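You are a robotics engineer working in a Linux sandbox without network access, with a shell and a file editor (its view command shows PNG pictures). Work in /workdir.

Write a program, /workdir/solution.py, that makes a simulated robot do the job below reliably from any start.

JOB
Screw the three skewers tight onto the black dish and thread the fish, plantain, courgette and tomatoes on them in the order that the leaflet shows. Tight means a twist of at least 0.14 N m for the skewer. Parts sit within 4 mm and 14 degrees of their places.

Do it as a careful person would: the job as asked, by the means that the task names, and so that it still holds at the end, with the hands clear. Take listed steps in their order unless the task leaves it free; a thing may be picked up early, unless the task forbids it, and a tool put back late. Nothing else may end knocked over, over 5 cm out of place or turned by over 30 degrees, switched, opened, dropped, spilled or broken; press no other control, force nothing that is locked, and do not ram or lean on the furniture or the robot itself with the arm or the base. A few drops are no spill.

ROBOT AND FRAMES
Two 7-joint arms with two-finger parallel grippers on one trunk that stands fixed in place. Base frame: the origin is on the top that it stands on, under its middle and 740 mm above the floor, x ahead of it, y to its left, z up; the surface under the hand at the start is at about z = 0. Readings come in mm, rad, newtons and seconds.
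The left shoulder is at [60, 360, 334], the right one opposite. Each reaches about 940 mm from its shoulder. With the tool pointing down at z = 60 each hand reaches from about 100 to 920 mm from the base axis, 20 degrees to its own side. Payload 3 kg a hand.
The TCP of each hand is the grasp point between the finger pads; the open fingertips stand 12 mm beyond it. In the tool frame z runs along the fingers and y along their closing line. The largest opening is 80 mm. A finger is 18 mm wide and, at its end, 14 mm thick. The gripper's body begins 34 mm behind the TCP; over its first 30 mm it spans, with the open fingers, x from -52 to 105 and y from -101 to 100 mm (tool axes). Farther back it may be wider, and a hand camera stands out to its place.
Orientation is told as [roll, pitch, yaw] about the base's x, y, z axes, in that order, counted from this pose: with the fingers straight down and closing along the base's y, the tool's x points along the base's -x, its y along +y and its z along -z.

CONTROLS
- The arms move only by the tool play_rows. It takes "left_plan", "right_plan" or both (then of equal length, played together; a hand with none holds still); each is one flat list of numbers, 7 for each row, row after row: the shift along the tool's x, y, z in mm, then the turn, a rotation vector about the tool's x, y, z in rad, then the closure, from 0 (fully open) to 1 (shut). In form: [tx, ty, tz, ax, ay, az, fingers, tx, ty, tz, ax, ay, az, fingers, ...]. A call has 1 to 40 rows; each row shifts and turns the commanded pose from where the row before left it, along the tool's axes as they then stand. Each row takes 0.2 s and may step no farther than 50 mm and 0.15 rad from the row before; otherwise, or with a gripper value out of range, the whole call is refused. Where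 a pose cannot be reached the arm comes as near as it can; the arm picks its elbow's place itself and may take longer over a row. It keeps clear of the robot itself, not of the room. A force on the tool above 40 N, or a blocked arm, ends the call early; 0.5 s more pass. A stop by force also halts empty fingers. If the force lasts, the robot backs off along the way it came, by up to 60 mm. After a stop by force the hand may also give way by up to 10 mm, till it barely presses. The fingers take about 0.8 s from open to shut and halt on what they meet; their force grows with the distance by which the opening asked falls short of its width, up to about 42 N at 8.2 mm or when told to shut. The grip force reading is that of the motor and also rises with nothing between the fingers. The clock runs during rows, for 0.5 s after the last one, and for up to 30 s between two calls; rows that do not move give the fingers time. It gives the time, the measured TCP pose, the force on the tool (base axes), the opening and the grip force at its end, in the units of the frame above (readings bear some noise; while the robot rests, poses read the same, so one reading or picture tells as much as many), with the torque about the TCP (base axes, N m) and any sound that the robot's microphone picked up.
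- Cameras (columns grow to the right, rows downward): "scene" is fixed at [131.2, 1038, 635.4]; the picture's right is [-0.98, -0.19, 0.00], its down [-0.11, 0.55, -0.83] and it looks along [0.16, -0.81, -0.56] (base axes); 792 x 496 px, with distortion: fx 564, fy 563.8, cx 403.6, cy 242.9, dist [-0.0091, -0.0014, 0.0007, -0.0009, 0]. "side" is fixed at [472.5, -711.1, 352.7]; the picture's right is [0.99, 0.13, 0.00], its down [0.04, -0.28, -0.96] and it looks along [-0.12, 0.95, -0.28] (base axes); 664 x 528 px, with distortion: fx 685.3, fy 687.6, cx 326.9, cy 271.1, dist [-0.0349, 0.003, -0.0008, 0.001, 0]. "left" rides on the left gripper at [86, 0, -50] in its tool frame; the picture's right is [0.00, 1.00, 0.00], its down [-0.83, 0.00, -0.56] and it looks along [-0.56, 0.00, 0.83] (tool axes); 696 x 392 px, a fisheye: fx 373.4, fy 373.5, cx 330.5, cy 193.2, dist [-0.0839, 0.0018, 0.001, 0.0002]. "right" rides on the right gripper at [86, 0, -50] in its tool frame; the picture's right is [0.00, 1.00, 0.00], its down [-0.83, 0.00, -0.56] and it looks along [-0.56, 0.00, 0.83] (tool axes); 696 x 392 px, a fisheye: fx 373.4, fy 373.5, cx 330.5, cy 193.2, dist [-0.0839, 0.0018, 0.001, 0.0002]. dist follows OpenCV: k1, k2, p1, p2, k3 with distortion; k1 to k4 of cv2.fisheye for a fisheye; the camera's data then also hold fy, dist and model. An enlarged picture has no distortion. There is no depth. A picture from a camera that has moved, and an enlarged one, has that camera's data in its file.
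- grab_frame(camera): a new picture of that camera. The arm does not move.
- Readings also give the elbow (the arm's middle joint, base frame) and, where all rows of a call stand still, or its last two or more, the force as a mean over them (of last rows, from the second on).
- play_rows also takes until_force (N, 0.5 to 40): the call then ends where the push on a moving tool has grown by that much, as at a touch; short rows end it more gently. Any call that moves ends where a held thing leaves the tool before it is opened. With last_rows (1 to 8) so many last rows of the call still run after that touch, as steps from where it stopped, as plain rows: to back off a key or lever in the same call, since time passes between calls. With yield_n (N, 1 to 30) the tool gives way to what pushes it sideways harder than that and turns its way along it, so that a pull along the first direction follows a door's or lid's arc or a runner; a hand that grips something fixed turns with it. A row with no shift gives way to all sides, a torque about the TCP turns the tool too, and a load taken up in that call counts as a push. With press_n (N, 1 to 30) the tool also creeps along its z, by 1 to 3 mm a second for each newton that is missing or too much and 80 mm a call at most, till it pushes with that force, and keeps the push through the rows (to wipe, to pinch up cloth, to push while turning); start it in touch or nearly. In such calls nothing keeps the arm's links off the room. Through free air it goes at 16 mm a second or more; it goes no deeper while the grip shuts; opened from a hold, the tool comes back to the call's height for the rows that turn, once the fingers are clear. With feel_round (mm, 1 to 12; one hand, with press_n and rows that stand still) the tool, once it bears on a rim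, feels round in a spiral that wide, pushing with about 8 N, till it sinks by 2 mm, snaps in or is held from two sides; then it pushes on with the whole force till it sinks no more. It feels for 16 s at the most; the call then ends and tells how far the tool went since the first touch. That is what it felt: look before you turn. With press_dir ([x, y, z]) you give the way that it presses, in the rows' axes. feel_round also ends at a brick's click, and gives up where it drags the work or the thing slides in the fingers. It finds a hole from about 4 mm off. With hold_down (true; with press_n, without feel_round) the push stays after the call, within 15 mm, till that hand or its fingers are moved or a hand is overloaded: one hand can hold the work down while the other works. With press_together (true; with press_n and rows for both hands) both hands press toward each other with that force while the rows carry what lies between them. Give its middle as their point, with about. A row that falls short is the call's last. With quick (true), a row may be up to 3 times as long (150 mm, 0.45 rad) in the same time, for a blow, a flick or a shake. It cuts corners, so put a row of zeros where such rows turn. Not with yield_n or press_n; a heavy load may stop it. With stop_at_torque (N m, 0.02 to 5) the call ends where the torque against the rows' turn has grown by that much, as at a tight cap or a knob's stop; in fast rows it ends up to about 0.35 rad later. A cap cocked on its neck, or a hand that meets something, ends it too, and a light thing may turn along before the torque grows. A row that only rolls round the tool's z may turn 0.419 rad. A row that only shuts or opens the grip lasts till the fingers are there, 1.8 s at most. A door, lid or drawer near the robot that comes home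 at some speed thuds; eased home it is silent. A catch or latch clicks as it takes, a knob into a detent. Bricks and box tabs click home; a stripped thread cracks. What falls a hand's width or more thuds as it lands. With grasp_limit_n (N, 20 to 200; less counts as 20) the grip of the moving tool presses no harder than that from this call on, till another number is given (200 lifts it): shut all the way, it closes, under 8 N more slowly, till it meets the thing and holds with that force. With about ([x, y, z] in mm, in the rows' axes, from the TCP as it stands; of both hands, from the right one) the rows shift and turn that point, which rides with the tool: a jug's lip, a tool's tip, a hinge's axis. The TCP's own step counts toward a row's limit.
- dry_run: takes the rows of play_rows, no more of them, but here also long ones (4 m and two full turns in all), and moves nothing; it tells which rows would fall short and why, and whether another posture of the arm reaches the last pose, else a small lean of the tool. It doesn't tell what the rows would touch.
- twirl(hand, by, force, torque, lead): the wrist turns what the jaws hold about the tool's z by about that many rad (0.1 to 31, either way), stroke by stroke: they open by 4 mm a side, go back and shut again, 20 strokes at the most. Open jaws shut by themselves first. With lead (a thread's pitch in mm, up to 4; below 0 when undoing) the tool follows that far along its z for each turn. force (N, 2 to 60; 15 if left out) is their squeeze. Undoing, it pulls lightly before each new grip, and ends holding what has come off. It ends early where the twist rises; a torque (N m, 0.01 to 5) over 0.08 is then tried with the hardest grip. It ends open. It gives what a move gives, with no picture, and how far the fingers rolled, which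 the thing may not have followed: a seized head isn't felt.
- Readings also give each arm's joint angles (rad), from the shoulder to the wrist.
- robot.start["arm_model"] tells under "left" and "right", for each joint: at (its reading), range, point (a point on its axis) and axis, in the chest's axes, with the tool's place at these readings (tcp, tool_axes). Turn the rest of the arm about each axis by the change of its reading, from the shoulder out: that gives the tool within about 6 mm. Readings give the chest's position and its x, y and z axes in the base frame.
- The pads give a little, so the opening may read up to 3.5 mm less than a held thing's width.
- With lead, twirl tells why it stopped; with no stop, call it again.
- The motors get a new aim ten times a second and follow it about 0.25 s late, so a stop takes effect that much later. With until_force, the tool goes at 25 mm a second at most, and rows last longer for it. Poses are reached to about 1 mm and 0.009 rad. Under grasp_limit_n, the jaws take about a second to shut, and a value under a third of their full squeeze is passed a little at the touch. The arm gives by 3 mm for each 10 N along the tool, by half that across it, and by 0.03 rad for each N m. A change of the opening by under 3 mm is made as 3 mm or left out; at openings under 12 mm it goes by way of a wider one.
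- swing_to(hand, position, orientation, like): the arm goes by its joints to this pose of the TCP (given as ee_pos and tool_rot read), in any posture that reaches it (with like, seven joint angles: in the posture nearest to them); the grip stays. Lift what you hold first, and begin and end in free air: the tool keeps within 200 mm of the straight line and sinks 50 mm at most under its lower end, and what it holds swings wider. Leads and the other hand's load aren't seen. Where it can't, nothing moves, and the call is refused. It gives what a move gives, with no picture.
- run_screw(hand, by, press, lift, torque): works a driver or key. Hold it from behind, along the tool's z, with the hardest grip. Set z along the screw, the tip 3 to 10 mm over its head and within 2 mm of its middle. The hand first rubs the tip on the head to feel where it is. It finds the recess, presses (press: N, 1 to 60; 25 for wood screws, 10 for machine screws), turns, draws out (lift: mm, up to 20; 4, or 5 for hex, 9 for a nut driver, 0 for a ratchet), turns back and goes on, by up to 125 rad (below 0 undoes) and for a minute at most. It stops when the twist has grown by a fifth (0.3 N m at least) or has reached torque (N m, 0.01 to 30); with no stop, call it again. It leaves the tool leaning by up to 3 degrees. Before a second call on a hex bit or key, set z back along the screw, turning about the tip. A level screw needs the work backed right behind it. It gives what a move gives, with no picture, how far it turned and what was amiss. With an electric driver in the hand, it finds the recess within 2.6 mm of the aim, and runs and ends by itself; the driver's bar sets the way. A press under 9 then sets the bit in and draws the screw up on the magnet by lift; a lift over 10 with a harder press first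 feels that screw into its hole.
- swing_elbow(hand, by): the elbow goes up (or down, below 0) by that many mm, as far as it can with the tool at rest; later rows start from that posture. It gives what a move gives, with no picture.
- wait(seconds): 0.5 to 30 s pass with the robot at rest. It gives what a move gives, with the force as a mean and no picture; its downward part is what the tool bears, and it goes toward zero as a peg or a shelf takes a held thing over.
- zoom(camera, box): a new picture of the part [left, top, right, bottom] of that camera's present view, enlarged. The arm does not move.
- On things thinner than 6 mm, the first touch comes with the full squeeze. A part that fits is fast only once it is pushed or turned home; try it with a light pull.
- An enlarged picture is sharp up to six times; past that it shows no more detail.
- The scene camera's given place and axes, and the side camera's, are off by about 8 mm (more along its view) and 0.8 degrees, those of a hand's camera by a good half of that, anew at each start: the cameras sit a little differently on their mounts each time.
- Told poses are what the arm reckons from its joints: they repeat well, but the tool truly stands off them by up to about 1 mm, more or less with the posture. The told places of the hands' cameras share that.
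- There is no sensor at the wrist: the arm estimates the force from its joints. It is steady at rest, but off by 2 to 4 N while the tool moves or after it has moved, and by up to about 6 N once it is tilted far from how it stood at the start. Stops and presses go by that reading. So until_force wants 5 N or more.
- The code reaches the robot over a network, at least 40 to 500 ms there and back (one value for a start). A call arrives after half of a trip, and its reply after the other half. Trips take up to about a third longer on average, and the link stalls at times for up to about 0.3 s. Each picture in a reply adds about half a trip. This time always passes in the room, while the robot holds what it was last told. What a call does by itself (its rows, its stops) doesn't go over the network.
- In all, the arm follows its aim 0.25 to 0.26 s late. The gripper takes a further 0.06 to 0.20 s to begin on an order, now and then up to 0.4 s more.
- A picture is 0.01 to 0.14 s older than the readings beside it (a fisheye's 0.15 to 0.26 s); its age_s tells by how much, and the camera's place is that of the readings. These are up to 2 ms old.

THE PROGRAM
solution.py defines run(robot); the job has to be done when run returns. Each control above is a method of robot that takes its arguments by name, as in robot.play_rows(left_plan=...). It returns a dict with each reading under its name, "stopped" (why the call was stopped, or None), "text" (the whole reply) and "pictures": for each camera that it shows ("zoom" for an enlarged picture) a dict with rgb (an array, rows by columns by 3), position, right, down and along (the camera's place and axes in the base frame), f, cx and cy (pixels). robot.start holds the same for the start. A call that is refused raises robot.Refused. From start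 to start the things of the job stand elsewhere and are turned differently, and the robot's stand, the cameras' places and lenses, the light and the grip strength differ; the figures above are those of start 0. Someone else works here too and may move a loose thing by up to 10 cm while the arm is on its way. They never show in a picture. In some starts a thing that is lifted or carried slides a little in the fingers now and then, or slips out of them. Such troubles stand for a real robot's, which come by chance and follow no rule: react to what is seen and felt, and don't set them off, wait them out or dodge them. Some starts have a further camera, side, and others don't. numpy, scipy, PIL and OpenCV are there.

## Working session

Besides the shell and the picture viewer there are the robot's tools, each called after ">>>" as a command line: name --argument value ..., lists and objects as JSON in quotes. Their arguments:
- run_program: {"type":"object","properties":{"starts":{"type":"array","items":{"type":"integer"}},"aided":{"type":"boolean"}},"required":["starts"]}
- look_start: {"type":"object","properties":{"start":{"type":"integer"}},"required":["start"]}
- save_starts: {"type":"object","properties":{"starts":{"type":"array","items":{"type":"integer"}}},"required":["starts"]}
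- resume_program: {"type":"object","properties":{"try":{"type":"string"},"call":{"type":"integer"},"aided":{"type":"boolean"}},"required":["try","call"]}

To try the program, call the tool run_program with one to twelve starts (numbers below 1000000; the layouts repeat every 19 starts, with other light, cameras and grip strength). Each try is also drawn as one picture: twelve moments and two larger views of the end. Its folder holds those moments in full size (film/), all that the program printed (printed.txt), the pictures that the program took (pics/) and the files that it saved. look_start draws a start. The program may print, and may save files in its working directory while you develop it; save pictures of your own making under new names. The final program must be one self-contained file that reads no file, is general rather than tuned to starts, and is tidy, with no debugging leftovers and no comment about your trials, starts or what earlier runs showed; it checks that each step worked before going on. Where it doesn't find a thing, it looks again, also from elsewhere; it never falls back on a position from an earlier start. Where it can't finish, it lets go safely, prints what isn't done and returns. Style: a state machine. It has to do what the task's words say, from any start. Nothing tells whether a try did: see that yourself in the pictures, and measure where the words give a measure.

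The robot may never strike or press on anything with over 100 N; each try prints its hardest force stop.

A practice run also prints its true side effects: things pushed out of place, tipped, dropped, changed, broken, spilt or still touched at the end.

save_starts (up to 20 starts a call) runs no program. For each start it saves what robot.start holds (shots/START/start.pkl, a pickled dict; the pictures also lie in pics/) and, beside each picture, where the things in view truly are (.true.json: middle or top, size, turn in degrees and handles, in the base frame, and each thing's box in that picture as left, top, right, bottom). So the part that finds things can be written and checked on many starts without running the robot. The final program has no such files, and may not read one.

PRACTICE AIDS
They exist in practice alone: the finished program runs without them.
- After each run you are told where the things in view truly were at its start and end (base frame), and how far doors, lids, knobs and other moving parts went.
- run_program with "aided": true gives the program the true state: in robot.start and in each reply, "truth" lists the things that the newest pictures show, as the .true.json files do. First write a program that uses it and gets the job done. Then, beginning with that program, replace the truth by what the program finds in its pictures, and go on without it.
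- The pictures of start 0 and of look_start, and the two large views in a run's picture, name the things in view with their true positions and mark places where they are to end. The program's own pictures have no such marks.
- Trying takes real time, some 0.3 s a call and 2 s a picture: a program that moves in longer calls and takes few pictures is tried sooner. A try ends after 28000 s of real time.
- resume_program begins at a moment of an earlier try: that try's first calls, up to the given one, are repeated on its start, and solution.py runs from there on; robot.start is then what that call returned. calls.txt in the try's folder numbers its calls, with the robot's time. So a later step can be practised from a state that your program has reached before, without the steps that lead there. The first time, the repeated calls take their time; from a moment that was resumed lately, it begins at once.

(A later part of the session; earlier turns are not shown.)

```bash
cd /workdir; cat src/f_scene.py src/g_plan.py
```

```text
from e_arm import *

WALL = 750.0
BOARD_TOP = 12.0
STUD_SPACING = 73.5
STUD_TOP = 29.0
NUT_HEIGHT = 18.5
NUT_TOP = 36.5
ROD_LENGTH = 126.5
TIP = NUT_TOP + ROD_LENGTH
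GRIP_HEIGHT = ROD_LENGTH - 24
CELL = 4
FLOOR = np.moveaxis(np.mgrid[20:740:CELL, -860:860:CELL], 0, -1).astype(float)


def rounded_box(length, width, radius, z):
    ways = np.linspace(0, 2 * np.pi, 28, endpoint=False) + np.pi / 28
    ways = np.column_stack([np.cos(ways), np.sin(ways)])
    flat = np.sign(ways) * (np.array([length, width]) / 2 - radius) + radius * ways / np.cos(np.pi / 28)
    return np.c_[flat, np.full(28, z)]


def along(outline, spacing):
    """Points all along a closed outline."""
    sides = zip(outline, np.roll(outline, -1, axis=0))
    return np.vstack([np.linspace(a, b, int(np.linalg.norm(b - a) / spacing) + 1, endpoint=False) for a, b in sides])


def balls(points, radius):
    points = np.reshape(points, (-1, 3))
    return np.c_[points, np.full(len(points), radius)]


def column(x, y, top, radius):
    return balls([(x, y, z) for z in np.arange(0, top, radius / 2)], radius)


DISH_BODY = np.r_[rounded_box(235, 120, 30, 17), rounded_box(229, 117, 27, 0)]
DISH_TAB = np.r_[rounded_box(40, 49, 2, 16), rounded_box(40, 49, 2, 12)] + [121.5, 0, 0]
ROBOT_COLUMNS = np.r_[column(60, 360, 420, 80), column(60, -360, 420, 80), column(0, 0, 800, 50)]


class Thing:
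    """A piece of food or a skewer. Its axes are None till it has been seen from near."""

    def __init__(self, kind, centre, axes=None):
        self.kind, self.centre, self.axes = kind, np.array(centre, float), axes
        self.failures = 0

    def balls(self):
        axes = np.eye(3) if self.axes is None else self.axes
        if self.kind is SKEWER:
            rod = np.outer(np.linspace(0, ROD_LENGTH - 2.5, 32), axes[:, 2])
            return np.r_[balls(self.centre + rod, 2.5), balls(self.centre + ring(8, -4)[::4] @ axes.T, 5)]
        if self.axes is None:
            return balls(self.centre, self.kind.reach + 3)
        return np.r_[balls(self.centre + self.kind.body @ axes.T, 1), balls(self.centre, self.kind.height / 2)]


def resting_pose(glimpses, near):
    """A loose thing's pose, and how well it fits; one that stands upright is put level on the table or a board."""
    kind = glimpses[0].kind
    if kind is SKEWER:
        return adjusted(glimpses, np.r_[near[:2], BOARD_TOP + NUT_HEIGHT], np.eye(3), 5 * np.eye(3)[:2])
    centre, axes, quality = fit_piece(glimpses)
    if axes[2, 2] < np.cos(np.radians(8)):
        return centre, axes, quality
    for height in np.array([0, BOARD_TOP]) + kind.height / 2:
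        if abs(centre[2] - height) < 4:
            centre[2] = height
    level = turn("z", np.arctan2(axes[1, 0], axes[0, 0]))
    return adjusted(glimpses, centre, level, 3 * np.eye(3)[:2], [0.1 * UP])[:2] + (quality,)


class Dish:
    """The dish's middle and the way that its tab points."""

    def __init__(self, x, y, yaw):
        self.numbers = np.array([x, y, yaw])
        self.axes = turn("z", yaw)

    def place(self, points):
        return np.array(points, float) @ self.axes.T + [*self.numbers[:2], 0]

    def stud(self, index, z):
        return self.place([(index - 1) * STUD_SPACING, 0, z])

    def outline(self, view, within):
        """The rim of the black patch, as far as it lies near where the dish's rim should."""
        grown, shrunk = (along(rounded_box(235 + 2 * d, 120 + 2 * d, 30, 12), 20) for d in (within, -within))
        band = view.cover(self.place(grown)) & ~view.cover(self.place(shrunk))
        labels, areas, _ = patches(view.masks["black"], 3)
        patch = np.isin(labels, 1 + np.flatnonzero(areas > 1000 * view.scale(self.stud(1, 0)) ** 2))
        return Outline(view, ndimage.binary_fill_holes(patch), band & view.open, 240)

    def misfit(self, outline, swell):
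        """The swell is how many pixels the patch looks larger all round than it is."""
        errors = np.minimum(outline.misfit(self.place(DISH_BODY)), outline.misfit(self.place(DISH_TAB)))
        return errors - swell / outline.view.scale(self.stud(1, 0))

    def balls(self):
        rim = np.r_[along(rounded_box(230, 115, 28, 15), 4), along(DISH_TAB[:28], 4) - [0, 0, 2]]
        bottom = [(x, y, 2) for x in range(-104, 105, 8) for y in range(-48, 49, 8)]
        return np.r_[balls(self.place(rim), 2.5), balls(self.place(bottom), 4)]

    def refitted(self, views, swell, within):
        """The dish as the views show it, and how well they agree on it."""
        outlines = [o for o in (self.outline(view, within) for view in views) if len(o.pixels) > 100]
        if not outlines:
            return self, 0.0

        def misfit(numbers):
            return np.concatenate([Dish(*numbers).misfit(outline, swell) for outline in outlines])

        numbers = fit(misfit, self.numbers, [8, 8, 0.08])
        return Dish(*numbers), agreement(misfit(numbers))


class Post:
    """One of the dish's studs with what stands on it."""

    def __init__(self, index, recipe):
        self.index, self.recipe = index, recipe
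        self.has_skewer = self.screwed = self.tight = False
        self.threaded = 0

    def level(self, count):
        """The height of the top of so many pieces."""
        return NUT_TOP + sum(kind.height for kind in self.recipe[:count])

    def balls(self, dish):
        parts = [balls(dish.stud(self.index, 0) + ring(9, 13)[::4], 5), balls(dish.stud(self.index, 25), 4)]
        if self.has_skewer:
            parts.append(Thing(SKEWER, dish.stud(self.index, NUT_TOP + 4 * (not self.screwed))).balls())
        for n, kind in enumerate(self.recipe[: self.threaded]):
            parts.append(Thing(kind, dish.stud(self.index, self.level(n) + kind.height / 2), dish.axes).balls())
        return np.vstack(parts)


def votes(views, names, z):
    """For each cell of the table, how many views show one of these materials at this height over it."""
    cells = np.c_[FLOOR.reshape(-1, 2), np.full(FLOOR.size // 2, z)]
    total = sum(view.sample(np.any([view.masks[n] for n in names], axis=0) & view.open, cells) * 1 for view in views)
    return total.reshape(FLOOR.shape[:2])


def largest(cells, thinnest):
    labels, areas, _ = patches(cells, thinnest / CELL)
    return labels == 1 + areas.argmax() if len(areas) else labels > 0


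def rectangle(cells):
    return cv2.minAreaRect(np.float32(FLOOR[cells]))


class Scene:
    """What is known of the table and the things on it."""

    def __init__(self, recipes):
        self.posts = [Post(index, recipe) for index, recipe in enumerate(recipes)]
        self.dish = None
        self.loose = []
        self.furniture = ROBOT_COLUMNS
        self.table = self.bare = self.wood = self.leaflet = np.zeros(FLOOR.shape[:2], bool)

    def map_table(self, views):
        """Finds the bare table, the boards and the leaflet."""
        self.bare = patches(votes(views, ["table"], 0) > 0, 5)[0] > 0
        self.table = self.hull(largest(self.bare, 20), box=True)
        boards = [self.hull(self.showing(views, name, BOARD_TOP), box=True) for name in ("orange", "blue")]
        self.wood = boards[0]
        covered = self.table & ~np.any([self.bare, self.showing(views, "black", 15), *boards], axis=0)
        covered = ndimage.binary_opening(covered & (FLOOR[..., 0] > 400), np.ones((15, 15)))
        self.leaflet = self.hull(largest(covered, 20))
        ramp = np.minimum(np.cumsum(self.leaflet, axis=0) * CELL * 2 - CELL, 280)
        tops = np.where(self.leaflet, ramp, BOARD_TOP - 1)
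        cells = self.leaflet | np.any(boards, axis=0)
        self.furniture = np.r_[ROBOT_COLUMNS, balls(np.c_[FLOOR[cells], tops[cells]], 1.5)]

    def showing(self, views, name, z):
        """The largest stretch of the table where most views show this material at this height."""
        others = [other for other in ("table", "black", "grey", "blue") if other != name]
        cells = ndimage.binary_fill_holes(votes(views, [name], z) > votes(views, others, z))
        return largest(cells & self.table, 50)

    @staticmethod
    def hull(cells, box=False):
        """The cells within the convex hull of some cells, or within the smallest rectangle round them."""
        points = np.int32(np.argwhere(cells)[:, ::-1])
        filled = np.zeros(cells.shape, np.uint8)
        if len(points):
            outline = cv2.boxPoints(cv2.minAreaRect(points)).round() if box else cv2.convexHull(points)
            cv2.fillConvexPoly(filled, np.int32(outline), 1)
        return filled > 0

    @staticmethod
    def within(cells, point):
        i, j = np.round((point[:2] - FLOOR[0, 0]) / CELL).astype(int)
        return 0 <= i < cells.shape[0] and 0 <= j < cells.shape[1] and cells[i, j]

    def find_dish(self, views, swell=0.0):
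        """The dish as the views show it anywhere on the table, or None."""
        cells = self.showing(views, "black", 15)
        if cells.sum() * CELL**2 < 15000:
            return None
        middle, (length, width), degrees = rectangle(cells)
        yaw = np.radians(degrees + 90 * (width > length))
        guesses = [Dish(*(middle - 9 * turn("z", a)[:2, 0]), a) for a in (yaw, yaw + np.pi)]
        if self.dish:
            guesses = [max(guesses, key=lambda guess: guess.axes[:, 0] @ self.dish.axes[:, 0])]
        return max((guess.refitted(views, swell, 28) for guess in guesses), key=lambda found: found[1])[0]

    def sightings(self, view, kind):
        """Where a wide view shows patches of the colour and size of a loose thing of this kind."""
        stacks = [self.dish.stud(p.index, z) for p in self.posts if p.threaded for z in range(45, 135, 15)]
        labels, areas, middles = patches(view.masks[kind.seed] & view.open, 3)
        places = []
        for label, (area, pixel) in enumerate(zip(areas, middles), 1):
            place = view.at_height(pixel, 30 if kind is SKEWER else 20)[0]
            sight, scale = unit(place - view.eye), view.scale(place)
            if not (sight[2] < -0.6 and kind.reach**2 * 0.35 < area / scale**2 < kind.reach**2 * 4.5):
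                continue
            spread = np.linalg.norm(np.argwhere(labels == label)[:, ::-1] - pixel, axis=1).max() / scale
            allowed = self.wood if kind is SKEWER else self.table & ~self.leaflet
            threaded = any(np.linalg.norm(np.cross(point - view.eye, sight)) < 24 for point in stacks)
            if spread < kind.reach + 12 and self.within(allowed, place) and not threaded:
                places.append(place)
        return places

    def find_things(self, views):
        """Lists the loose things anew: of each kind as many as are still wanted, the most often seen."""
        self.loose = []
        for kind in (SKEWER, *KINDS):
            seen = [(place, view.eye) for view in views for place in self.sightings(view, kind)]
            seen.sort(key=lambda pair: unit(pair[0] - pair[1])[2])
            groups = []
            for place, eye in seen:
                group = next((g for g in groups if np.linalg.norm(g[0] - place) < 25), None)
                groups.append([place]) if group is None else group.append(place)
            groups.sort(key=len, reverse=True)
            self.loose += [Thing(kind, group[0]) for group in groups[: self.wanted(kind)]]

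    def wanted(self, kind):
        if kind is SKEWER:
            return sum(not post.has_skewer for post in self.posts)
        return sum(post.recipe[post.threaded :].count(kind) for post in self.posts)

    def follow(self, view):
        """Notes where a wide view shows that things have been moved; gives where it shows each."""
        shown = {}
        for kind in (SKEWER, *KINDS):
            things = [thing for thing in self.loose if thing.kind is kind]
            places = self.sightings(view, kind) if things else []
            pairs = sorted(
                (np.linalg.norm((thing.centre - place)[:2]), i, j)
                for (i, thing), (j, place) in itertools.product(enumerate(things), enumerate(places))
            )
            taken = []
            for distance, i, j in pairs:
                thing = things[i]
                if thing in shown or j in taken or distance > 140:
                    continue
                if distance > 15:
                    if not view.sample(view.open, thing.centre)[0]:
                        continue
                    thing.centre, thing.axes = places[j], None
                shown[thing] = places[j]
                taken.append(j)
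        return shown

    def obstacles(self, *without):
        """Everything that a hand must keep off, as balls."""
        parts = [self.furniture] + [thing.balls() for thing in self.loose if thing not in without]
        if self.dish:
            parts += [self.dish.balls()] + [post.balls(self.dish) for post in self.posts if post not in without]
        return np.vstack(parts)
from f_scene import *

CRUISE = 235.0
CRUISE_GAP = 15.0
LEAST_GAP = 2.5
STROKE = 0.4
LEANS = np.radians([0, 15, 30, 45, 55, -15, -30, -45, -60, -75, 65, 75, 90])
YAWS = np.arange(24) * np.pi / 12


def clearance(obstacles, p, R, boxes):
    """How far the boxes of a hand at this pose keep from the obstacles, up to 25 mm."""
    local = (obstacles[:, :3] - p) @ R
    slack = obstacles[:, 3:] + 25
    near = ((local > boxes[:, 0].min(axis=0) - slack) & (local < boxes[:, 1].max(axis=0) + slack)).all(axis=1)
    outside = np.maximum(np.maximum(boxes[:, 0] - local[near, None], local[near, None] - boxes[:, 1]), 0)
    return (np.linalg.norm(outside, axis=2) - obstacles[near, 3:]).min(initial=25)


def gap(obstacles, p, R, boxes):
    """The clearance with the table and the wall counted in; the table's height is known best."""
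    placed = corners(boxes).reshape(-1, 3) @ R.T + p
    return min(clearance(obstacles, p, R, boxes), 2 * placed[:, 2].min(), WALL + 25 - placed[:, 0].max())


def arm_gap(arm, obstacles, posture):
    """How far the forearm and the wrist keep from the wall and the obstacles."""
    points = arm.joints.forward(posture)[2]
    links = np.linspace(points[3], points[4], 4)[1:]
    others = obstacles[len(ROBOT_COLUMNS) :]
    nearest = np.linalg.norm(links[:, None] - others[:, :3], axis=2).min(initial=200)
    return min(nearest, WALL + 25 - links[:, 0].max()) - 75


def around(obstacles, point, radius):
    """The robot's columns and the other obstacles near a point of the table."""
    near = np.linalg.norm(obstacles[:, :2] - point[:2], axis=1) < radius
    near[: len(ROBOT_COLUMNS)] = True
    return obstacles[near]


def cruise(held):
    """The height at which a hand, with what it holds, passes over the skewers."""
    return CRUISE + 95 * (held is not None and held.kind is SKEWER)


class Descent:
    """A hand's way down: from the top straight down to where it is ready, and on to its end."""

    def __init__(self, arm, p, R, opening, back=45 * UP, held=None, drawback=0.0, stroke=0.0):
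        self.arm, self.p, self.R, self.opening = arm, p, R, opening
        self.held, self.drawback = held, drawback
        self.turned = turn("z", -stroke) @ R
        self.ready = p + back
        self.top = np.r_[self.ready[:2], cruise(held)]
        self.posture = None

    def possible(self, obstacles):
        """Whether the whole way is within reach and free."""
        joints, boxes = self.arm.joints, hand_boxes(self.opening)
        self.posture = posture = joints.posture(self.top, self.R)
        for p, R in [(p, self.R) for p in np.linspace(self.top, self.p, 4)] + [(self.p, self.turned)]:
            posture = None if posture is None else joints.solve(p, R, posture, free=ELBOW_UP, margin=0.1)
            if posture is None or arm_gap(self.arm, obstacles, posture) < 5:
                return False
        way = np.r_[np.linspace(self.p, self.ready, 6), np.linspace(self.ready, self.top, 12)[1:]]
        gaps = [gap(obstacles, p, self.R, boxes) for p in way]
        return min(*gaps, gap(obstacles, self.p, self.turned, boxes)) >= LEAST_GAP and gaps[-1] > CRUISE_GAP

    def cost(self, obstacles):
        """Low for an upright hand with room round it, a relaxed wrist and a middling reach."""
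        boxes = hand_boxes(self.opening)
        room = gap(obstacles, self.p, self.R, boxes)
        if room < LEAST_GAP:
            return np.inf
        lowest = self.p[2] + (corners(boxes) @ self.R[2]).min()
        beside = clearance(obstacles[obstacles[:, 2] + obstacles[:, 3] > lowest], self.p, self.R, boxes)
        out = self.p - 210 * self.R[:, 2] - self.arm.joints.shoulder
        twist = np.arccos(np.clip(-unit(out[:2]) @ unit(self.R[:2, 0] + 1e-6), -1, 1))
        lean = np.arccos(np.clip(-self.R[2, 2], -1, 1))
        cramped = 0.2 * max(0, 12 - beside) + 0.1 * max(0, 5 - room)
        return cramped + 1.5 * lean + 0.1 * twist + abs(np.linalg.norm(out) - 450) / 400 + self.drawback


def usable(descents, obstacles):
    """Those of the descents that are possible, the best first."""
    descents = list(descents)
    if descents:
        obstacles = around(obstacles, descents[0].p, 400)
        nearby = around(obstacles, descents[0].p, 230)
        costs = [descent.cost(nearby) for descent in descents]
        yield from (descents[i] for i in np.argsort(costs) if costs[i] < np.inf and descents[i].possible(obstacles))


def free(arm, obstacles, posture, boxes):
    p, R = arm.joints.forward(posture)[:2]
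    return gap(obstacles, p, R, boxes) > CRUISE_GAP - 3 and arm_gap(arm, obstacles, posture) > 0


def routes(arm, obstacles, goal, boxes):
    """The postures on each free way to the goal: straight there, or drawn in so as not to sweep wide."""
    start = arm.read("joint angles")
    drawn_in = [np.r_[a, DRAWN_IN, b] for a, b in np.linspace(start, goal, 3)[:, [0, 6]]]
    for stops in ([goal], [drawn_in[1], goal], [drawn_in[0], goal], [drawn_in[2], goal], [*drawn_in[::2], goal]):
        way = np.vstack([np.linspace(a, b, 9)[1:] for a, b in zip([start, *stops], stops)])[::-1]
        if all(free(arm, obstacles, q, boxes) for q in way):
            yield stops


def viewpoint(target, R, shift=0.0):
    """The TCP's place from which the camera looks at the target, or by the shift beside it."""
    sight = R @ CAMERA_SIGHT
    p = target - R @ CAMERA + shift * R[:, 1]
    return p + sight * (CRUISE - p[2]) / sight[2]


def look_poses(arm, obstacles, target, earlier, wish=None):
    """Poses for a look at the target, from the best down; each differs from the earlier sights."""
    here, options = arm.aim, []
    for yaw, lean in itertools.product(YAWS[::2], np.radians([34, 17, 0, 50, 62])):
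        R = hand_axes(yaw, lean)
        p, sight = viewpoint(target, R), R @ CAMERA_SIGHT
        apart = min([np.arccos(min(1, sight @ other)) for other in earlier], default=1)
        offsets = obstacles[:, :3] - target
        in_line = (offsets @ -sight > 40) & (np.linalg.norm(np.cross(offsets, sight), axis=1) < obstacles[:, 3] + 22)
        cost = np.linalg.norm(p - here[0]) / 400 + np.linalg.norm(rotvec(here[1].T @ R)) / 3
        cost += 2 * in_line.any() + 5 * max(0, 0.55 - apart) + (0 if earlier else 8 * (1 + sight[2]))
        cost += 0 if wish is None else 4 * (sight @ wish)
        options.append((cost, p, R))
    for _, p, R in sorted(options, key=lambda option: option[0]):
        yield p, R


def taking(arm, thing, axes, p, R, **options):
    """The descent that takes a thing, and the thing as the tool's frame will have it."""
    held = Thing(thing.kind, (thing.centre - p) @ R, R.T @ axes)
    return Descent(arm, p, R, thing.kind.opening, held=held, **options)


def grasps(arm, thing):
    """Ways to take a skewer near its tip, or a piece of food across its hole."""
    kind = thing.kind
    if kind is SKEWER:
        p = thing.centre + GRIP_HEIGHT * thing.axes[:, 2]
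        for spin, lean in itertools.product(YAWS, LEANS[:5]):
            yield taking(arm, thing, thing.axes, p, thing.axes @ hand_axes(spin, lean))
        return
    lifts = (0, 2) if kind is TOMATO else (3, 6, 9)
    spins = YAWS[::6] if kind is FISH else YAWS
    for axes, spin, lean in itertools.product((thing.axes, thing.axes @ turn("y", np.pi)), spins, LEANS):
        R = axes @ hand_axes(spin, lean)
        if axes[2, 2] > -0.5 and R[2, 2] < -0.55 and R[2, 0] > -0.3:
            up = unit(UP - R[2, 1] * R[:, 1])
            for lift in lifts:
                yield taking(arm, thing, axes, thing.centre + lift * up, R, back=-45 * R[:, 2], drawback=lift / 30)


def carrying(arm, held, centre, axes, **options):
    """The descent that brings what the hand holds to this pose."""
    R = axes @ held.axes.T
    return Descent(arm, centre - R @ held.centre, R, held.kind.opening, held=held, **options)


def deliveries(arm, held, dish, post):
    """The descents that bring what the hand holds onto a stud or a skewer, turned as the leaflet shows."""
    kind = held.kind
    if not -0.3 < np.arctan2(held.axes[0, 2], -held.axes[2, 2]) < 1.05:
        return []
    spins = {FISH: [0], PLANTAIN: np.arange(5) * 0.4 * np.pi}.get(kind, YAWS)
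    poses = [dish.axes @ turn("z", spin) for spin in spins]
    if kind is SKEWER:
        return [carrying(arm, held, dish.stud(post.index, NUT_TOP), axes, back=22 * UP) for axes in poses]
    depth = 29 - held.centre @ held.axes[:, 2]
    back = (depth + kind.height / 2 + 12) * UP
    return [carrying(arm, held, dish.stud(post.index, TIP - depth), axes, back=back) for axes in poses]


def free_spots(scene, obstacles):
    """Places on the bare table with room for a hand, the roomiest and most central first."""
    taken = ~scene.bare
    for i, j in np.round((obstacles[:, :2] - FLOOR[0, 0]) / CELL).astype(int):
        if 0 <= i < taken.shape[0] and 0 <= j < taken.shape[1]:
            taken[i, j] = True
    room = ndimage.distance_transform_edt(~taken) * CELL
    worth = np.minimum(room, 70) - np.linalg.norm((FLOOR - [380, 0]) * [1.5, 1], axis=2) / 12
    worth[room < 36] = -np.inf
    spots = []
    while len(spots) < 8 and np.isfinite(worth.max()):
        spots.append(FLOOR[np.unravel_index(worth.argmax(), worth.shape)])
        worth[np.linalg.norm(FLOOR - spots[-1], axis=2) < 90] = -np.inf
    return spots


def set_downs(arm, held, spot):
    """The descents that stand the held piece on a spot, upright or so nearly that it will fall upright."""
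    tilts = [0, 0.2, -0.2] if held.kind is TOMATO else [0, 0.25, -0.25, 0.5, -0.5]
    for yaw, tilt in itertools.product(YAWS[::2], tilts):
        axes = turn("z", yaw) @ held.axes.T @ turn("y", tilt) @ held.axes
        lowest = (held.kind.body @ axes.T)[:, 2].min()
        yield carrying(arm, held, np.r_[spot, 0.5 - lowest], axes, drawback=3 * abs(tilt))


def rod_grasps(arm, dish, post):
    """Ways to take a skewer on its stud with the hand upright, so that the wrist can spin it."""
    return [Descent(arm, dish.stud(post.index, NUT_TOP + GRIP_HEIGHT + 3), hand_axes(yaw), 40) for yaw in YAWS]


def nut_grasps(arm, dish, post):
    """Ways to take the nut with the hand leaning so that the rod passes beside palm and camera."""
    for yaw, roll in itertools.product(YAWS, np.radians([7, -7])):
        R = hand_axes(dish.numbers[2] + yaw, np.radians(40), roll)
        yield Descent(arm, dish.stud(post.index, NUT_TOP + 0.5), R, 40, 25 * UP, stroke=STROKE)
```

```bash
cd /workdir; cat src/h_job.py
```

```text
from g_plan import *

# The leaflet's three skewers, from the one farthest from the dish's tab, each from the bottom up.
RECIPES = (
    (PLANTAIN, FISH, COURGETTE, TOMATO),
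    (COURGETTE, TOMATO, PLANTAIN, FISH),
    (FISH, COURGETTE, TOMATO, PLANTAIN),
)
MOST_TROUBLES = 14
TIGHT = 0.14  # N m
THREAD_ANGLE = 19.6  # a little more than the thread's three turns
SURVEY_POSES = ((480, 403, 42), (480, 420, 12), (160, 420, 12), (160, 403, 42))  # y, x, lean
CALIBRATION_POSES = (  # yaw from the arm's own direction, lean, sideways shift
    (0, 34, 130),
    (0, 34, -130),
    (0, 5, 0),
    (90, 15, 0),
    (150, 5, 0),
    (-90, 15, 0),
    (-150, 5, 0),
    (60, 45, 0),
    (-60, 45, 0),
    (0, 55, 0),
    (0, 45, 70),
)


class Job:
    """The state machine. Each state does one step, checks it and gives the next state."""

    def __init__(self, robot):
        self.robot = robot
        self.arms = [Arm(robot, "left"), Arm(robot, "right")]
        self.scene = Scene(RECIPES)
        self.post = self.thing = self.held = self.descent = None
        self.surveys = self.troubles = self.misses = 0

    def run(self, state):
        while state:
            try:
                state = state()
            except (Trouble, self.robot.Refused) as trouble:
                print(f"{state.__name__}: {trouble}")
                self.troubles += 1
                state = self.recover if self.troubles < MOST_TROUBLES + 6 else self.report

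    # Getting about

    def use(self, arm):
        """Makes this the working arm, with the other one out of its way."""
        for other in self.arms:
            if other is not arm:
                self.park(other)
        self.arm = arm

    def park(self, arm):
        if not arm.parked:
            self.arm, side = arm, arm.outward
            if not any(self.go(np.array([x, side * 740, 430.0]), hand_axes(side * 1.3, 0.2)) for x in (150, 260)):
                raise Trouble(f"the {arm.side} arm has no way aside")
            arm.parked = True

    def go(self, p, R):
        """Brings the working hand to a pose in free air; False where there is no way."""
        arm, boxes = self.arm, hand_boxes(80)
        goal = arm.joints.posture(p, R)
        if goal is None:
            return False
        if self.held:
            load = self.held.balls()[:, :3]
            boxes = np.r_[boxes, [[load.min(axis=0) - 5, load.max(axis=0) + 5]]]
        arm.rise(cruise(self.held))
        for stops in routes(arm, self.scene.obstacles(self.held and self.thing), goal, boxes):
            if all(arm.swing(*arm.joints.forward(q)[:2], q) for q in stops[:-1]):
                return arm.swing(p, R, goal)
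        return False

    def begin(self, descents):
        """Brings a hand to the top of the first of these descents that it can get to."""
        for descent in itertools.islice(descents, 12):
            self.use(descent.arm)
            if self.go(descent.top, descent.R):
                self.descent = descent
                return True
        return False

    def with_either_arm(self, descents, without):
        """The usable descents of the working arm, and then those of the other."""
        for arm in sorted(self.arms, key=lambda arm: arm is not self.arm):
            yield from itertools.islice(usable(descents(arm), self.scene.obstacles(without)), 6)

    def lower(self, below=0.0, step=4, force=8):
        """Goes to the end of the descent, or so far below; gives by how much something stopped the hand."""
        descent = self.descent
        end = descent.p - below * UP
        stopped = self.arm.feel(end, descent.R, step, until_force=force)
        return np.linalg.norm(self.arm.pose()[0] - end) if stopped else 0.0

    def withdraw(self):
        """Goes back up the way that the hand came down."""
        arm, descent = self.arm, self.descent
        if descent and arm.aim[0][2] < descent.ready[2] - 2:
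            way = unit(descent.ready - descent.p)
            arm.move(arm.aim[0] + way * (descent.ready[2] - arm.aim[0][2]) / way[2], arm.aim[1], 12)
        self.descent = None
        arm.rise(cruise(self.held))

    def release(self, opening):
        self.arm.open(opening)
        self.held = None
        self.withdraw()

    def holds(self, kind):
        """Whether the fingers have such a thing; a tomato may lie between them with next to no force."""
        arm = self.arm
        if kind is TOMATO and arm.read("gripper_force") < 0.8:
            return arm.read("opening") < 35 and Glimpse(arm.picture(), kind, arm.pose()[0]).found
        return arm.read("gripper_force") > 0.7 and max(kind.width - 9, 2.5) < arm.read("opening") < kind.width + 5

    def held_pose(self):
        p, R = self.arm.pose()
        return p + R @ self.held.centre, R @ self.held.axes

    def look(self, target, earlier, wish=None):
        """A wide view of the target, along another sight than the earlier ones."""
        for p, R in look_poses(self.arm, around(self.scene.obstacles(), target, 250), target, earlier, wish):
            if self.go(p, R):
                earlier.append(R @ CAMERA_SIGHT)
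                return self.arm.picture()
        raise Trouble("there is no place to look from")

    def check_dish(self, view):
        """Measures the dish anew, also where it has been moved."""
        scene, swell = self.scene, self.arm.swell
        dish, quality = scene.dish.refitted([view], swell, 10)
        if quality < 0.55:
            dish, quality = (scene.find_dish([view], swell) or dish).refitted([view], swell, 10)
        if quality < 0.55:
            raise Trouble("the dish is not where it was")
        scene.dish = dish

    # States: getting to know the table

    def start(self):
        for arm in self.arms:
            p, R = arm.aim
            arm.feel(np.r_[p[:2], max(p[2], 400)], R, 35)
        return self.survey

    def survey(self):
        """Maps the table and lists the things on it, from somewhere else each time."""
        scene, views = self.scene, {}
        aside = (0, 1, -1)[self.surveys % 3]
        self.surveys += 1
        self.thing = None
        for arm in sorted(self.arms, key=lambda arm: arm is not self.arm):
            self.use(arm)
            arm.open(80)
            poses = [([x, arm.outward * y + 90 * aside, 430.0], np.radians(lean)) for y, x, lean in SURVEY_POSES]
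            views[arm] = [arm.picture() for p, lean in poses if self.go(np.array(p), hand_axes(0.3 * aside, lean))]
        every = [view for some in views.values() for view in some]
        scene.map_table(every)
        dish = scene.find_dish(every)
        if dish is None:
            raise Trouble("the dish is not to be seen")
        scene.dish = dish
        for arm in sorted(self.arms, key=lambda arm: arm is not self.arm):
            if not arm.mount.any():
                self.calibrate(arm, views[arm])
        scene.map_table(every)
        scene.find_things(every)
        return self.choose

    def calibrate(self, arm, surveyed):
        """Measures how a hand's camera sits on its mount, from the dish's outline in many views."""
        self.use(arm)
        dish, views = self.scene.dish, []
        target = dish.stud(1, 15)
        ahead = np.arctan2(*(target - arm.joints.shoulder)[1::-1])
        for yaw, lean, shift in CALIBRATION_POSES:
            R = hand_axes(ahead + np.radians(yaw), np.radians(lean))
            if len(views) < 6 and self.go(viewpoint(target, R, shift), R):
                views.append(arm.picture())
        near = [view for view in surveyed if np.linalg.norm((view.eye - target)[:2]) < 330]
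        outlines = [outline for outline in (dish.outline(view, 28) for view in views + near) if len(outline.pixels) > 100]

        def misfit(x):
            for outline in outlines:
                outline.view.place(x[3:9])
            return np.concatenate([Dish(*x[:3]).misfit(outline, x[9]) for outline in outlines])

        if len(outlines) < 4:
            raise Trouble("too few views show the dish")
        spread = [10, 10, 0.1, 3, 3, 3, 0.005, 0.005, 0.005, 0.3]
        either_way = [np.r_[dish.numbers + [0, 0, half_turn], np.zeros(6), -0.6] for half_turn in (0, np.pi)]
        x = max((fit(misfit, start, spread) for start in either_way), key=lambda x: agreement(misfit(x)))
        if agreement(misfit(x)) < 0.65:
            raise Trouble("the views of the dish do not agree")
        self.scene.dish, arm.mount, arm.swell = Dish(*x[:3]), x[3:9], x[9]
        for view in surveyed:
            view.place(arm.mount)

    def choose(self):
        """Picks the next step: first the skewers, from the middle one, then the food layer by layer."""
        posts = self.scene.posts
        layer = min(post.threaded for post in posts)
        self.thing, self.misses = None, 0
        self.post = next((post for post in (posts[1], posts[0], posts[2]) if not post.tight), None)
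        if layer == len(RECIPES[0]) or self.troubles >= MOST_TROUBLES:
            return self.finish
        if self.post is None:
            wanted = [(post, post.recipe[layer]) for post in posts if post.threaded == layer]
        elif self.post.has_skewer:
            return self.tighten if self.post.screwed else self.screw
        else:
            wanted = [(self.post, SKEWER)]
        things = [(post, thing) for post, kind in wanted for thing in self.scene.loose if thing.kind is kind]
        if not things:
            raise Trouble(f"no {wanted[0][1].name} is to be seen")
        arm, self.post, self.thing = min(((arm, *pair) for arm in self.arms for pair in things), key=self.effort)
        self.use(arm)
        return self.locate

    def effort(self, option):
        arm, post, thing = option
        places = np.array([thing.centre, self.scene.dish.stud(post.index, 0)])
        reach = np.linalg.norm((places - arm.joints.shoulder)[:, :2], axis=1)
        strain = np.maximum(350 - reach, 0) / 150 + np.maximum(reach - 620, 0) / 60
        return strain.sum() + 0.5 * (arm is not self.arm) + thing.failures

    # States: fetching a thing

    def locate(self):
        """Measures the chosen thing's pose from two or more sides."""
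        thing, glimpses, sights, wish = self.thing, [], [], None
        self.arm.open(80)
        for _ in range(6):
            wide, before = self.look(thing.centre, sights, wish), thing.centre
            place = self.scene.follow(wide).get(thing, thing.centre)
            if thing.centre is not before:
                glimpses = []
            glimpse = Glimpse(self.arm.enlarged(wide, place, 45), thing.kind, place, 12)
            glimpses += [glimpse] * int(glimpse.found)
            if len(sights) > len(glimpses) + 2:
                break
            if len(glimpses) < 2:
                continue
            centre, axes, quality = resting_pose(glimpses, place)
            if quality < 0.55:
                glimpses = glimpses[-1:]
                continue
            turned = skin_sides([g.view for g in glimpses], centre, axes) if thing.kind is FISH else [axes]
            thing.centre, thing.axes = centre, turned[0]
            if len(turned) == 1 or len(glimpses) > 3:
                return self.pick
            wish = unit(sum(-axes[:, 1] * [1, 1, 0] for axes in turned[:2]) + 0.01 * turned[0][:, 1] * [-1, -1, 0])
        raise Trouble(f"the {thing.kind.name} is not where it was")

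    def ways_down(self, arm, held, direct):
        """The usable descents for a held thing: to its post, or else to a place where it can be taken anew."""
        scene = self.scene
        if direct:
            obstacles = scene.obstacles(self.post, self.thing)
            return usable(deliveries(arm, held, scene.dish, self.post), obstacles)
        obstacles = scene.obstacles(self.thing)
        if held.kind is SKEWER:
            return usable((carrying(arm, held, self.thing.centre, turn("z", yaw)) for yaw in YAWS), obstacles)
        spots = free_spots(scene, obstacles)
        return itertools.chain.from_iterable(usable(set_downs(arm, held, spot), obstacles) for spot in spots)

    def good_grasps(self):
        """The usable grasps from which the thing can be brought to its post, then those for a new grip."""
        obstacles, verdicts = self.scene.obstacles(self.thing), {}
        for direct, arm in itertools.product((True, False), sorted(self.arms, key=lambda arm: arm is not self.arm)):
            for grasp in usable(grasps(arm, self.thing), obstacles):
                held = grasp.held
                shape = held.axes if held.kind is FISH and direct else held.axes[:, 2]
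                key = direct, arm, tuple(shape.round(1).ravel()), 0 if direct else held.centre.round(-1).sum()
                if key not in verdicts:
                    verdicts[key] = any(self.ways_down(arm, held, direct))
                if verdicts[key]:
                    yield grasp

    def pick(self):
        """Takes the thing, after a last look from close by."""
        thing = self.thing
        if not self.begin(self.good_grasps()):
            raise Trouble(f"there is no way to take the {thing.kind.name}")
        arm, grasp = self.arm, self.descent
        arm.open(grasp.opening)
        arm.move(grasp.ready, grasp.R)
        wide = arm.picture()
        glimpse = Glimpse(wide, thing.kind, thing.centre)
        centre, _, quality = adjusted([glimpse], thing.centre, thing.axes, 3 * np.eye(3)[:2])
        if quality < 0.4 or np.linalg.norm(centre - thing.centre) > 4:
            self.withdraw()
            thing.failures += 0.5
            self.troubles += 0.25
            return self.locate if self.troubles < MOST_TROUBLES else self.finish
        shift = (centre - thing.centre) / 2
        thing.centre, grasp.p = thing.centre + shift, grasp.p + shift
        if self.lower(step=5) > 3:
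            raise Trouble(f"something stopped the hand short of the {thing.kind.name}")
        if thing.kind is TOMATO:
            arm.ease_shut(33.2, 30.3)
        else:
            arm.shut(200 if thing.kind is SKEWER else 20)
        if not self.holds(thing.kind):
            raise Trouble(f"the fingers did not get the {thing.kind.name}")
        self.held = grasp.held
        self.held.centre += (grasp.p - arm.pose()[0]) @ grasp.R * [1, 0, 1]
        self.withdraw()
        return self.carry

    def carry(self):
        """Brings the held thing over its post, or sets it down where this grip will not do."""
        self.check_hold()
        return self.align if self.begin(self.ways_down(self.arm, self.held, True)) else self.set_down

    def check_hold(self):
        if not self.holds(self.held.kind):
            raise Trouble(f"the {self.held.kind.name} has slipped out of the fingers")

    def slide(self, wide):
        """How far the held piece has slid in the fingers, across the camera's sight; a fish's skin does not show."""
        (centre, axes), R = self.held_pose(), self.arm.pose()[1]
        if self.held.kind is FISH and self.held.axes[0, 1] < -0.3:
            return 0.0
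        across = unit(np.cross(centre - wide.eye, R[:, 1]))
        found = adjusted([Glimpse(wide, self.held.kind, centre, 14)], centre, axes, [4 * across, R[:, 1]])[0]
        return (found - centre) @ across

    def find_nut(self, wide):
        """Measures where the held skewer's nut hangs; far aside means that it has turned in the fingers."""
        (centre, axes), (p, R), held = self.held_pose(), self.arm.pose(), self.held
        glimpse = Glimpse(self.arm.enlarged(wide, centre, 45), SKEWER, centre, 18)
        centre, _, quality = adjusted([glimpse], centre, axes, R.T * [[4], [1], [2]])
        if quality > 0.6:
            centre = (centre - p) @ R
            angle = np.arctan2(*centre[::2]) - np.arctan2(*held.centre[::2])
            held.centre, held.axes = centre, turn("y", angle * (abs(angle) > 0.045)) @ held.axes

    def align(self):
        """Measures the dish and the held thing, and brings the two into line."""
        arm = self.arm
        for _ in range(4):
            wide = arm.picture()
            self.check_hold()
            self.check_dish(wide)
            self.scene.follow(wide)
            if self.held.kind is SKEWER:
                self.find_nut(wide)
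            elif abs(self.slide(wide)) > 4:
                return self.set_down
            p, R = arm.aim
            options = deliveries(arm, self.held, self.scene.dish, self.post)
            descent = max(options, key=lambda option: np.trace(option.R @ R.T), default=None)
            if descent is None or not descent.possible(self.scene.obstacles(self.post, self.thing)):
                self.withdraw()
                self.troubles += 0.5
                return self.carry
            self.descent = descent
            if np.linalg.norm((descent.ready - p)[:2]) > 15:
                arm.rise(descent.top[2])
                arm.move(descent.top, descent.R)
            arm.move(descent.ready, descent.R, 25)
            if np.linalg.norm(descent.ready - p) < 5:
                return self.seat if self.held.kind is SKEWER else self.thread
        raise Trouble(f"the {self.held.kind.name} does not come into line")

    def set_down(self):
        """Puts the held thing on the table, or a skewer back on its peg."""
        self.withdraw()
        self.check_hold()
        if not self.begin(self.ways_down(self.arm, self.held, False)):
            raise Trouble(f"there is no room for the {self.held.kind.name}")
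        descent = self.descent
        self.arm.move(descent.ready, descent.R)
        self.lower(below=2, force=6)
        self.thing.centre, self.thing.axes = self.held_pose()[0], None
        self.troubles += 0.25
        self.release(descent.opening + 10)
        return self.locate if self.troubles < MOST_TROUBLES else self.finish

    # States: fitting a thing

    def seat(self):
        """Sets the skewer's nut over the stud."""
        arm = self.arm
        self.lower(below=1, step=2, force=6)
        if self.held_pose()[0][2] > NUT_TOP + 8:
            arm.feel(*arm.aim, press_n=6, feel_round=4, press_dir=(-UP @ arm.aim[1]).tolist())
        self.check_hold()
        if self.held_pose()[0][2] > NUT_TOP + 8:
            raise Trouble("the nut does not go over the stud")
        self.scene.loose.remove(self.thing)
        self.post.has_skewer, self.held, self.thing = True, None, None
        if arm.aim[1][2, 2] > -0.998:
            self.release(40)
        return self.screw

    def screw(self):
        """Spins the skewer down its thread till it stops."""
        scene, post = self.scene, self.post
        if not self.descent:
            self.reach_post(rod_grasps)
            self.arm.shut(200)
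            if not self.holds(SKEWER):
                raise Trouble("the fingers did not get the skewer")
        left, stopped = THREAD_ANGLE, None
        while left > 1 and not stopped:
            rolled, stopped = self.arm.twirl(left)
            left -= max(rolled, 3)
        if stopped and not ("too hard" in stopped or "twist" in stopped):
            raise Trouble(stopped)
        post.screwed = True
        self.release(26)
        return self.tighten

    def reach_post(self, ways):
        """Brings open fingers round a part of the post's skewer."""
        scene, post = self.scene, self.post
        if not self.begin(self.with_either_arm(lambda arm: ways(arm, scene.dish, post), post)):
            raise Trouble("there is no way to the skewer")
        arm, descent, before = self.arm, self.descent, scene.dish.stud(post.index, 0)
        arm.open(descent.opening)
        self.check_dish(arm.picture())
        shift = scene.dish.stud(post.index, 0) - before
        if np.linalg.norm(shift) > 8:
            self.troubles += 0.5
            return self.reach_post(ways)
        descent.p = descent.p + shift
        arm.move(descent.top + shift, descent.R)
        if self.lower(step=6) > 3:
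            raise Trouble("something stopped the hand short of the skewer")

    def tighten(self):
        """Turns the nut, stroke by stroke, till it slips in a measured grip with twist enough."""
        self.reach_post(nut_grasps)
        arm, post, twists = self.arm, self.post, []
        p, R = arm.aim
        while len(twists) < 8 and not post.tight:
            if not 18 < arm.shut(32) < 31:
                raise Trouble("the fingers did not get the nut")
            arm.move(p, self.descent.turned, 20)
            loaded = arm.read("ft_torque")[2]
            arm.open(40)
            twists.append(loaded - arm.read("ft_torque")[2])
            arm.move(p, R)
            post.tight = len(twists) > 2 and np.mean(twists[-3:]) > TIGHT
        self.withdraw()
        post.screwed = post.tight
        self.troubles += 2 * (not post.tight)
        return self.choose

    def mouth(self):
        """The place of the lower end of the held piece's hole."""
        centre, axes = self.held_pose()
        return centre - self.held.kind.height / 2 * axes[:, 2]

    def thread(self):
        """Lowers the piece over the skewer's tip, feeling round for its hole if need be, and lets it slide down."""
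        arm, kind, R = self.arm, self.held.kind, self.descent.R
        above = self.scene.dish.stud(self.post.index, TIP + 3)
        aside = [3.5 * turn("z", np.radians(way)) @ np.cross(UP, R[:, 1]) for way in (0, 180, 60, 240, 120, 300)]
        before = self.slide(arm.picture()) if kind is TOMATO else 0.0
        for offset in [0 * UP, *aside]:
            for _ in range(3):
                shift = above + offset - self.mouth()
                if np.linalg.norm(shift) > 0.7:
                    arm.move(arm.pose()[0] + shift, R, 10)
            start = arm.pose()[0]
            stopped = arm.feel(start - 14 * UP, R, 1.2, until_force=6)
            if self.mouth()[2] < TIP - 4:
                break
            arm.rise(start[2])
        else:
            print(f"thread: the {kind.name} does not go over the tip")
            return self.set_down
        self.check_hold()
        if kind is TOMATO and abs(self.slide(arm.picture()) - before) > 2.5:
            print("thread: the tip has pushed the tomato aside")
            return self.set_down
        if not stopped:
            arm.feel(np.r_[arm.pose()[0][:2], self.descent.p[2]], R, 3, until_force=6)
        self.release(kind.opening)
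        return self.inspect

    def inspect(self):
        """Looks whether the piece has come to rest where it belongs."""
        post, kind = self.post, self.thing.kind
        wide = self.arm.picture()
        dish = self.scene.dish
        place = dish.stud(post.index, post.level(post.threaded) + kind.height / 2)
        glimpse = Glimpse(self.arm.enlarged(wide, place, 45), kind, place, 14)
        centre, _, quality = adjusted([glimpse], place, dish.axes, np.diag([1, 1, 8]), [0.2 * UP])
        if quality < 0.3 or centre[2] > place[2] + 8:
            raise Trouble(f"the {kind.name} is not in its place")
        self.scene.loose.remove(self.thing)
        post.threaded += 1
        return self.choose

    # States: mishaps and the end

    def recover(self):
        """Backs off, and goes on with what the hand still holds or else takes stock."""
        arm = self.arm
        arm.call("wait", seconds=0.5)
        if self.thing:
            self.thing.failures += 1
        if self.held and self.holds(self.held.kind):
            self.withdraw()
            self.misses += 1
            return self.carry if self.misses % 3 and self.troubles < MOST_TROUBLES else self.set_down
        self.release(max(arm.read("opening") + 8 * (self.held is not None or arm.closure == 1), 30))
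        return self.survey if self.troubles < MOST_TROUBLES else self.finish

    def finish(self):
        for arm in sorted(self.arms, key=lambda arm: arm is not self.arm):
            self.park(arm)
        return self.report

    def report(self):
        for post in self.scene.posts:
            missing = [kind.name for kind in post.recipe[post.threaded :]]
            if not post.tight:
                print(f"Not done: skewer {post.index + 1} is not screwed tight.")
            if missing:
                print(f"Not done: skewer {post.index + 1} lacks {', '.join(missing)}.")


def run(robot):
    job = Job(robot)
    job.run(job.start)
```

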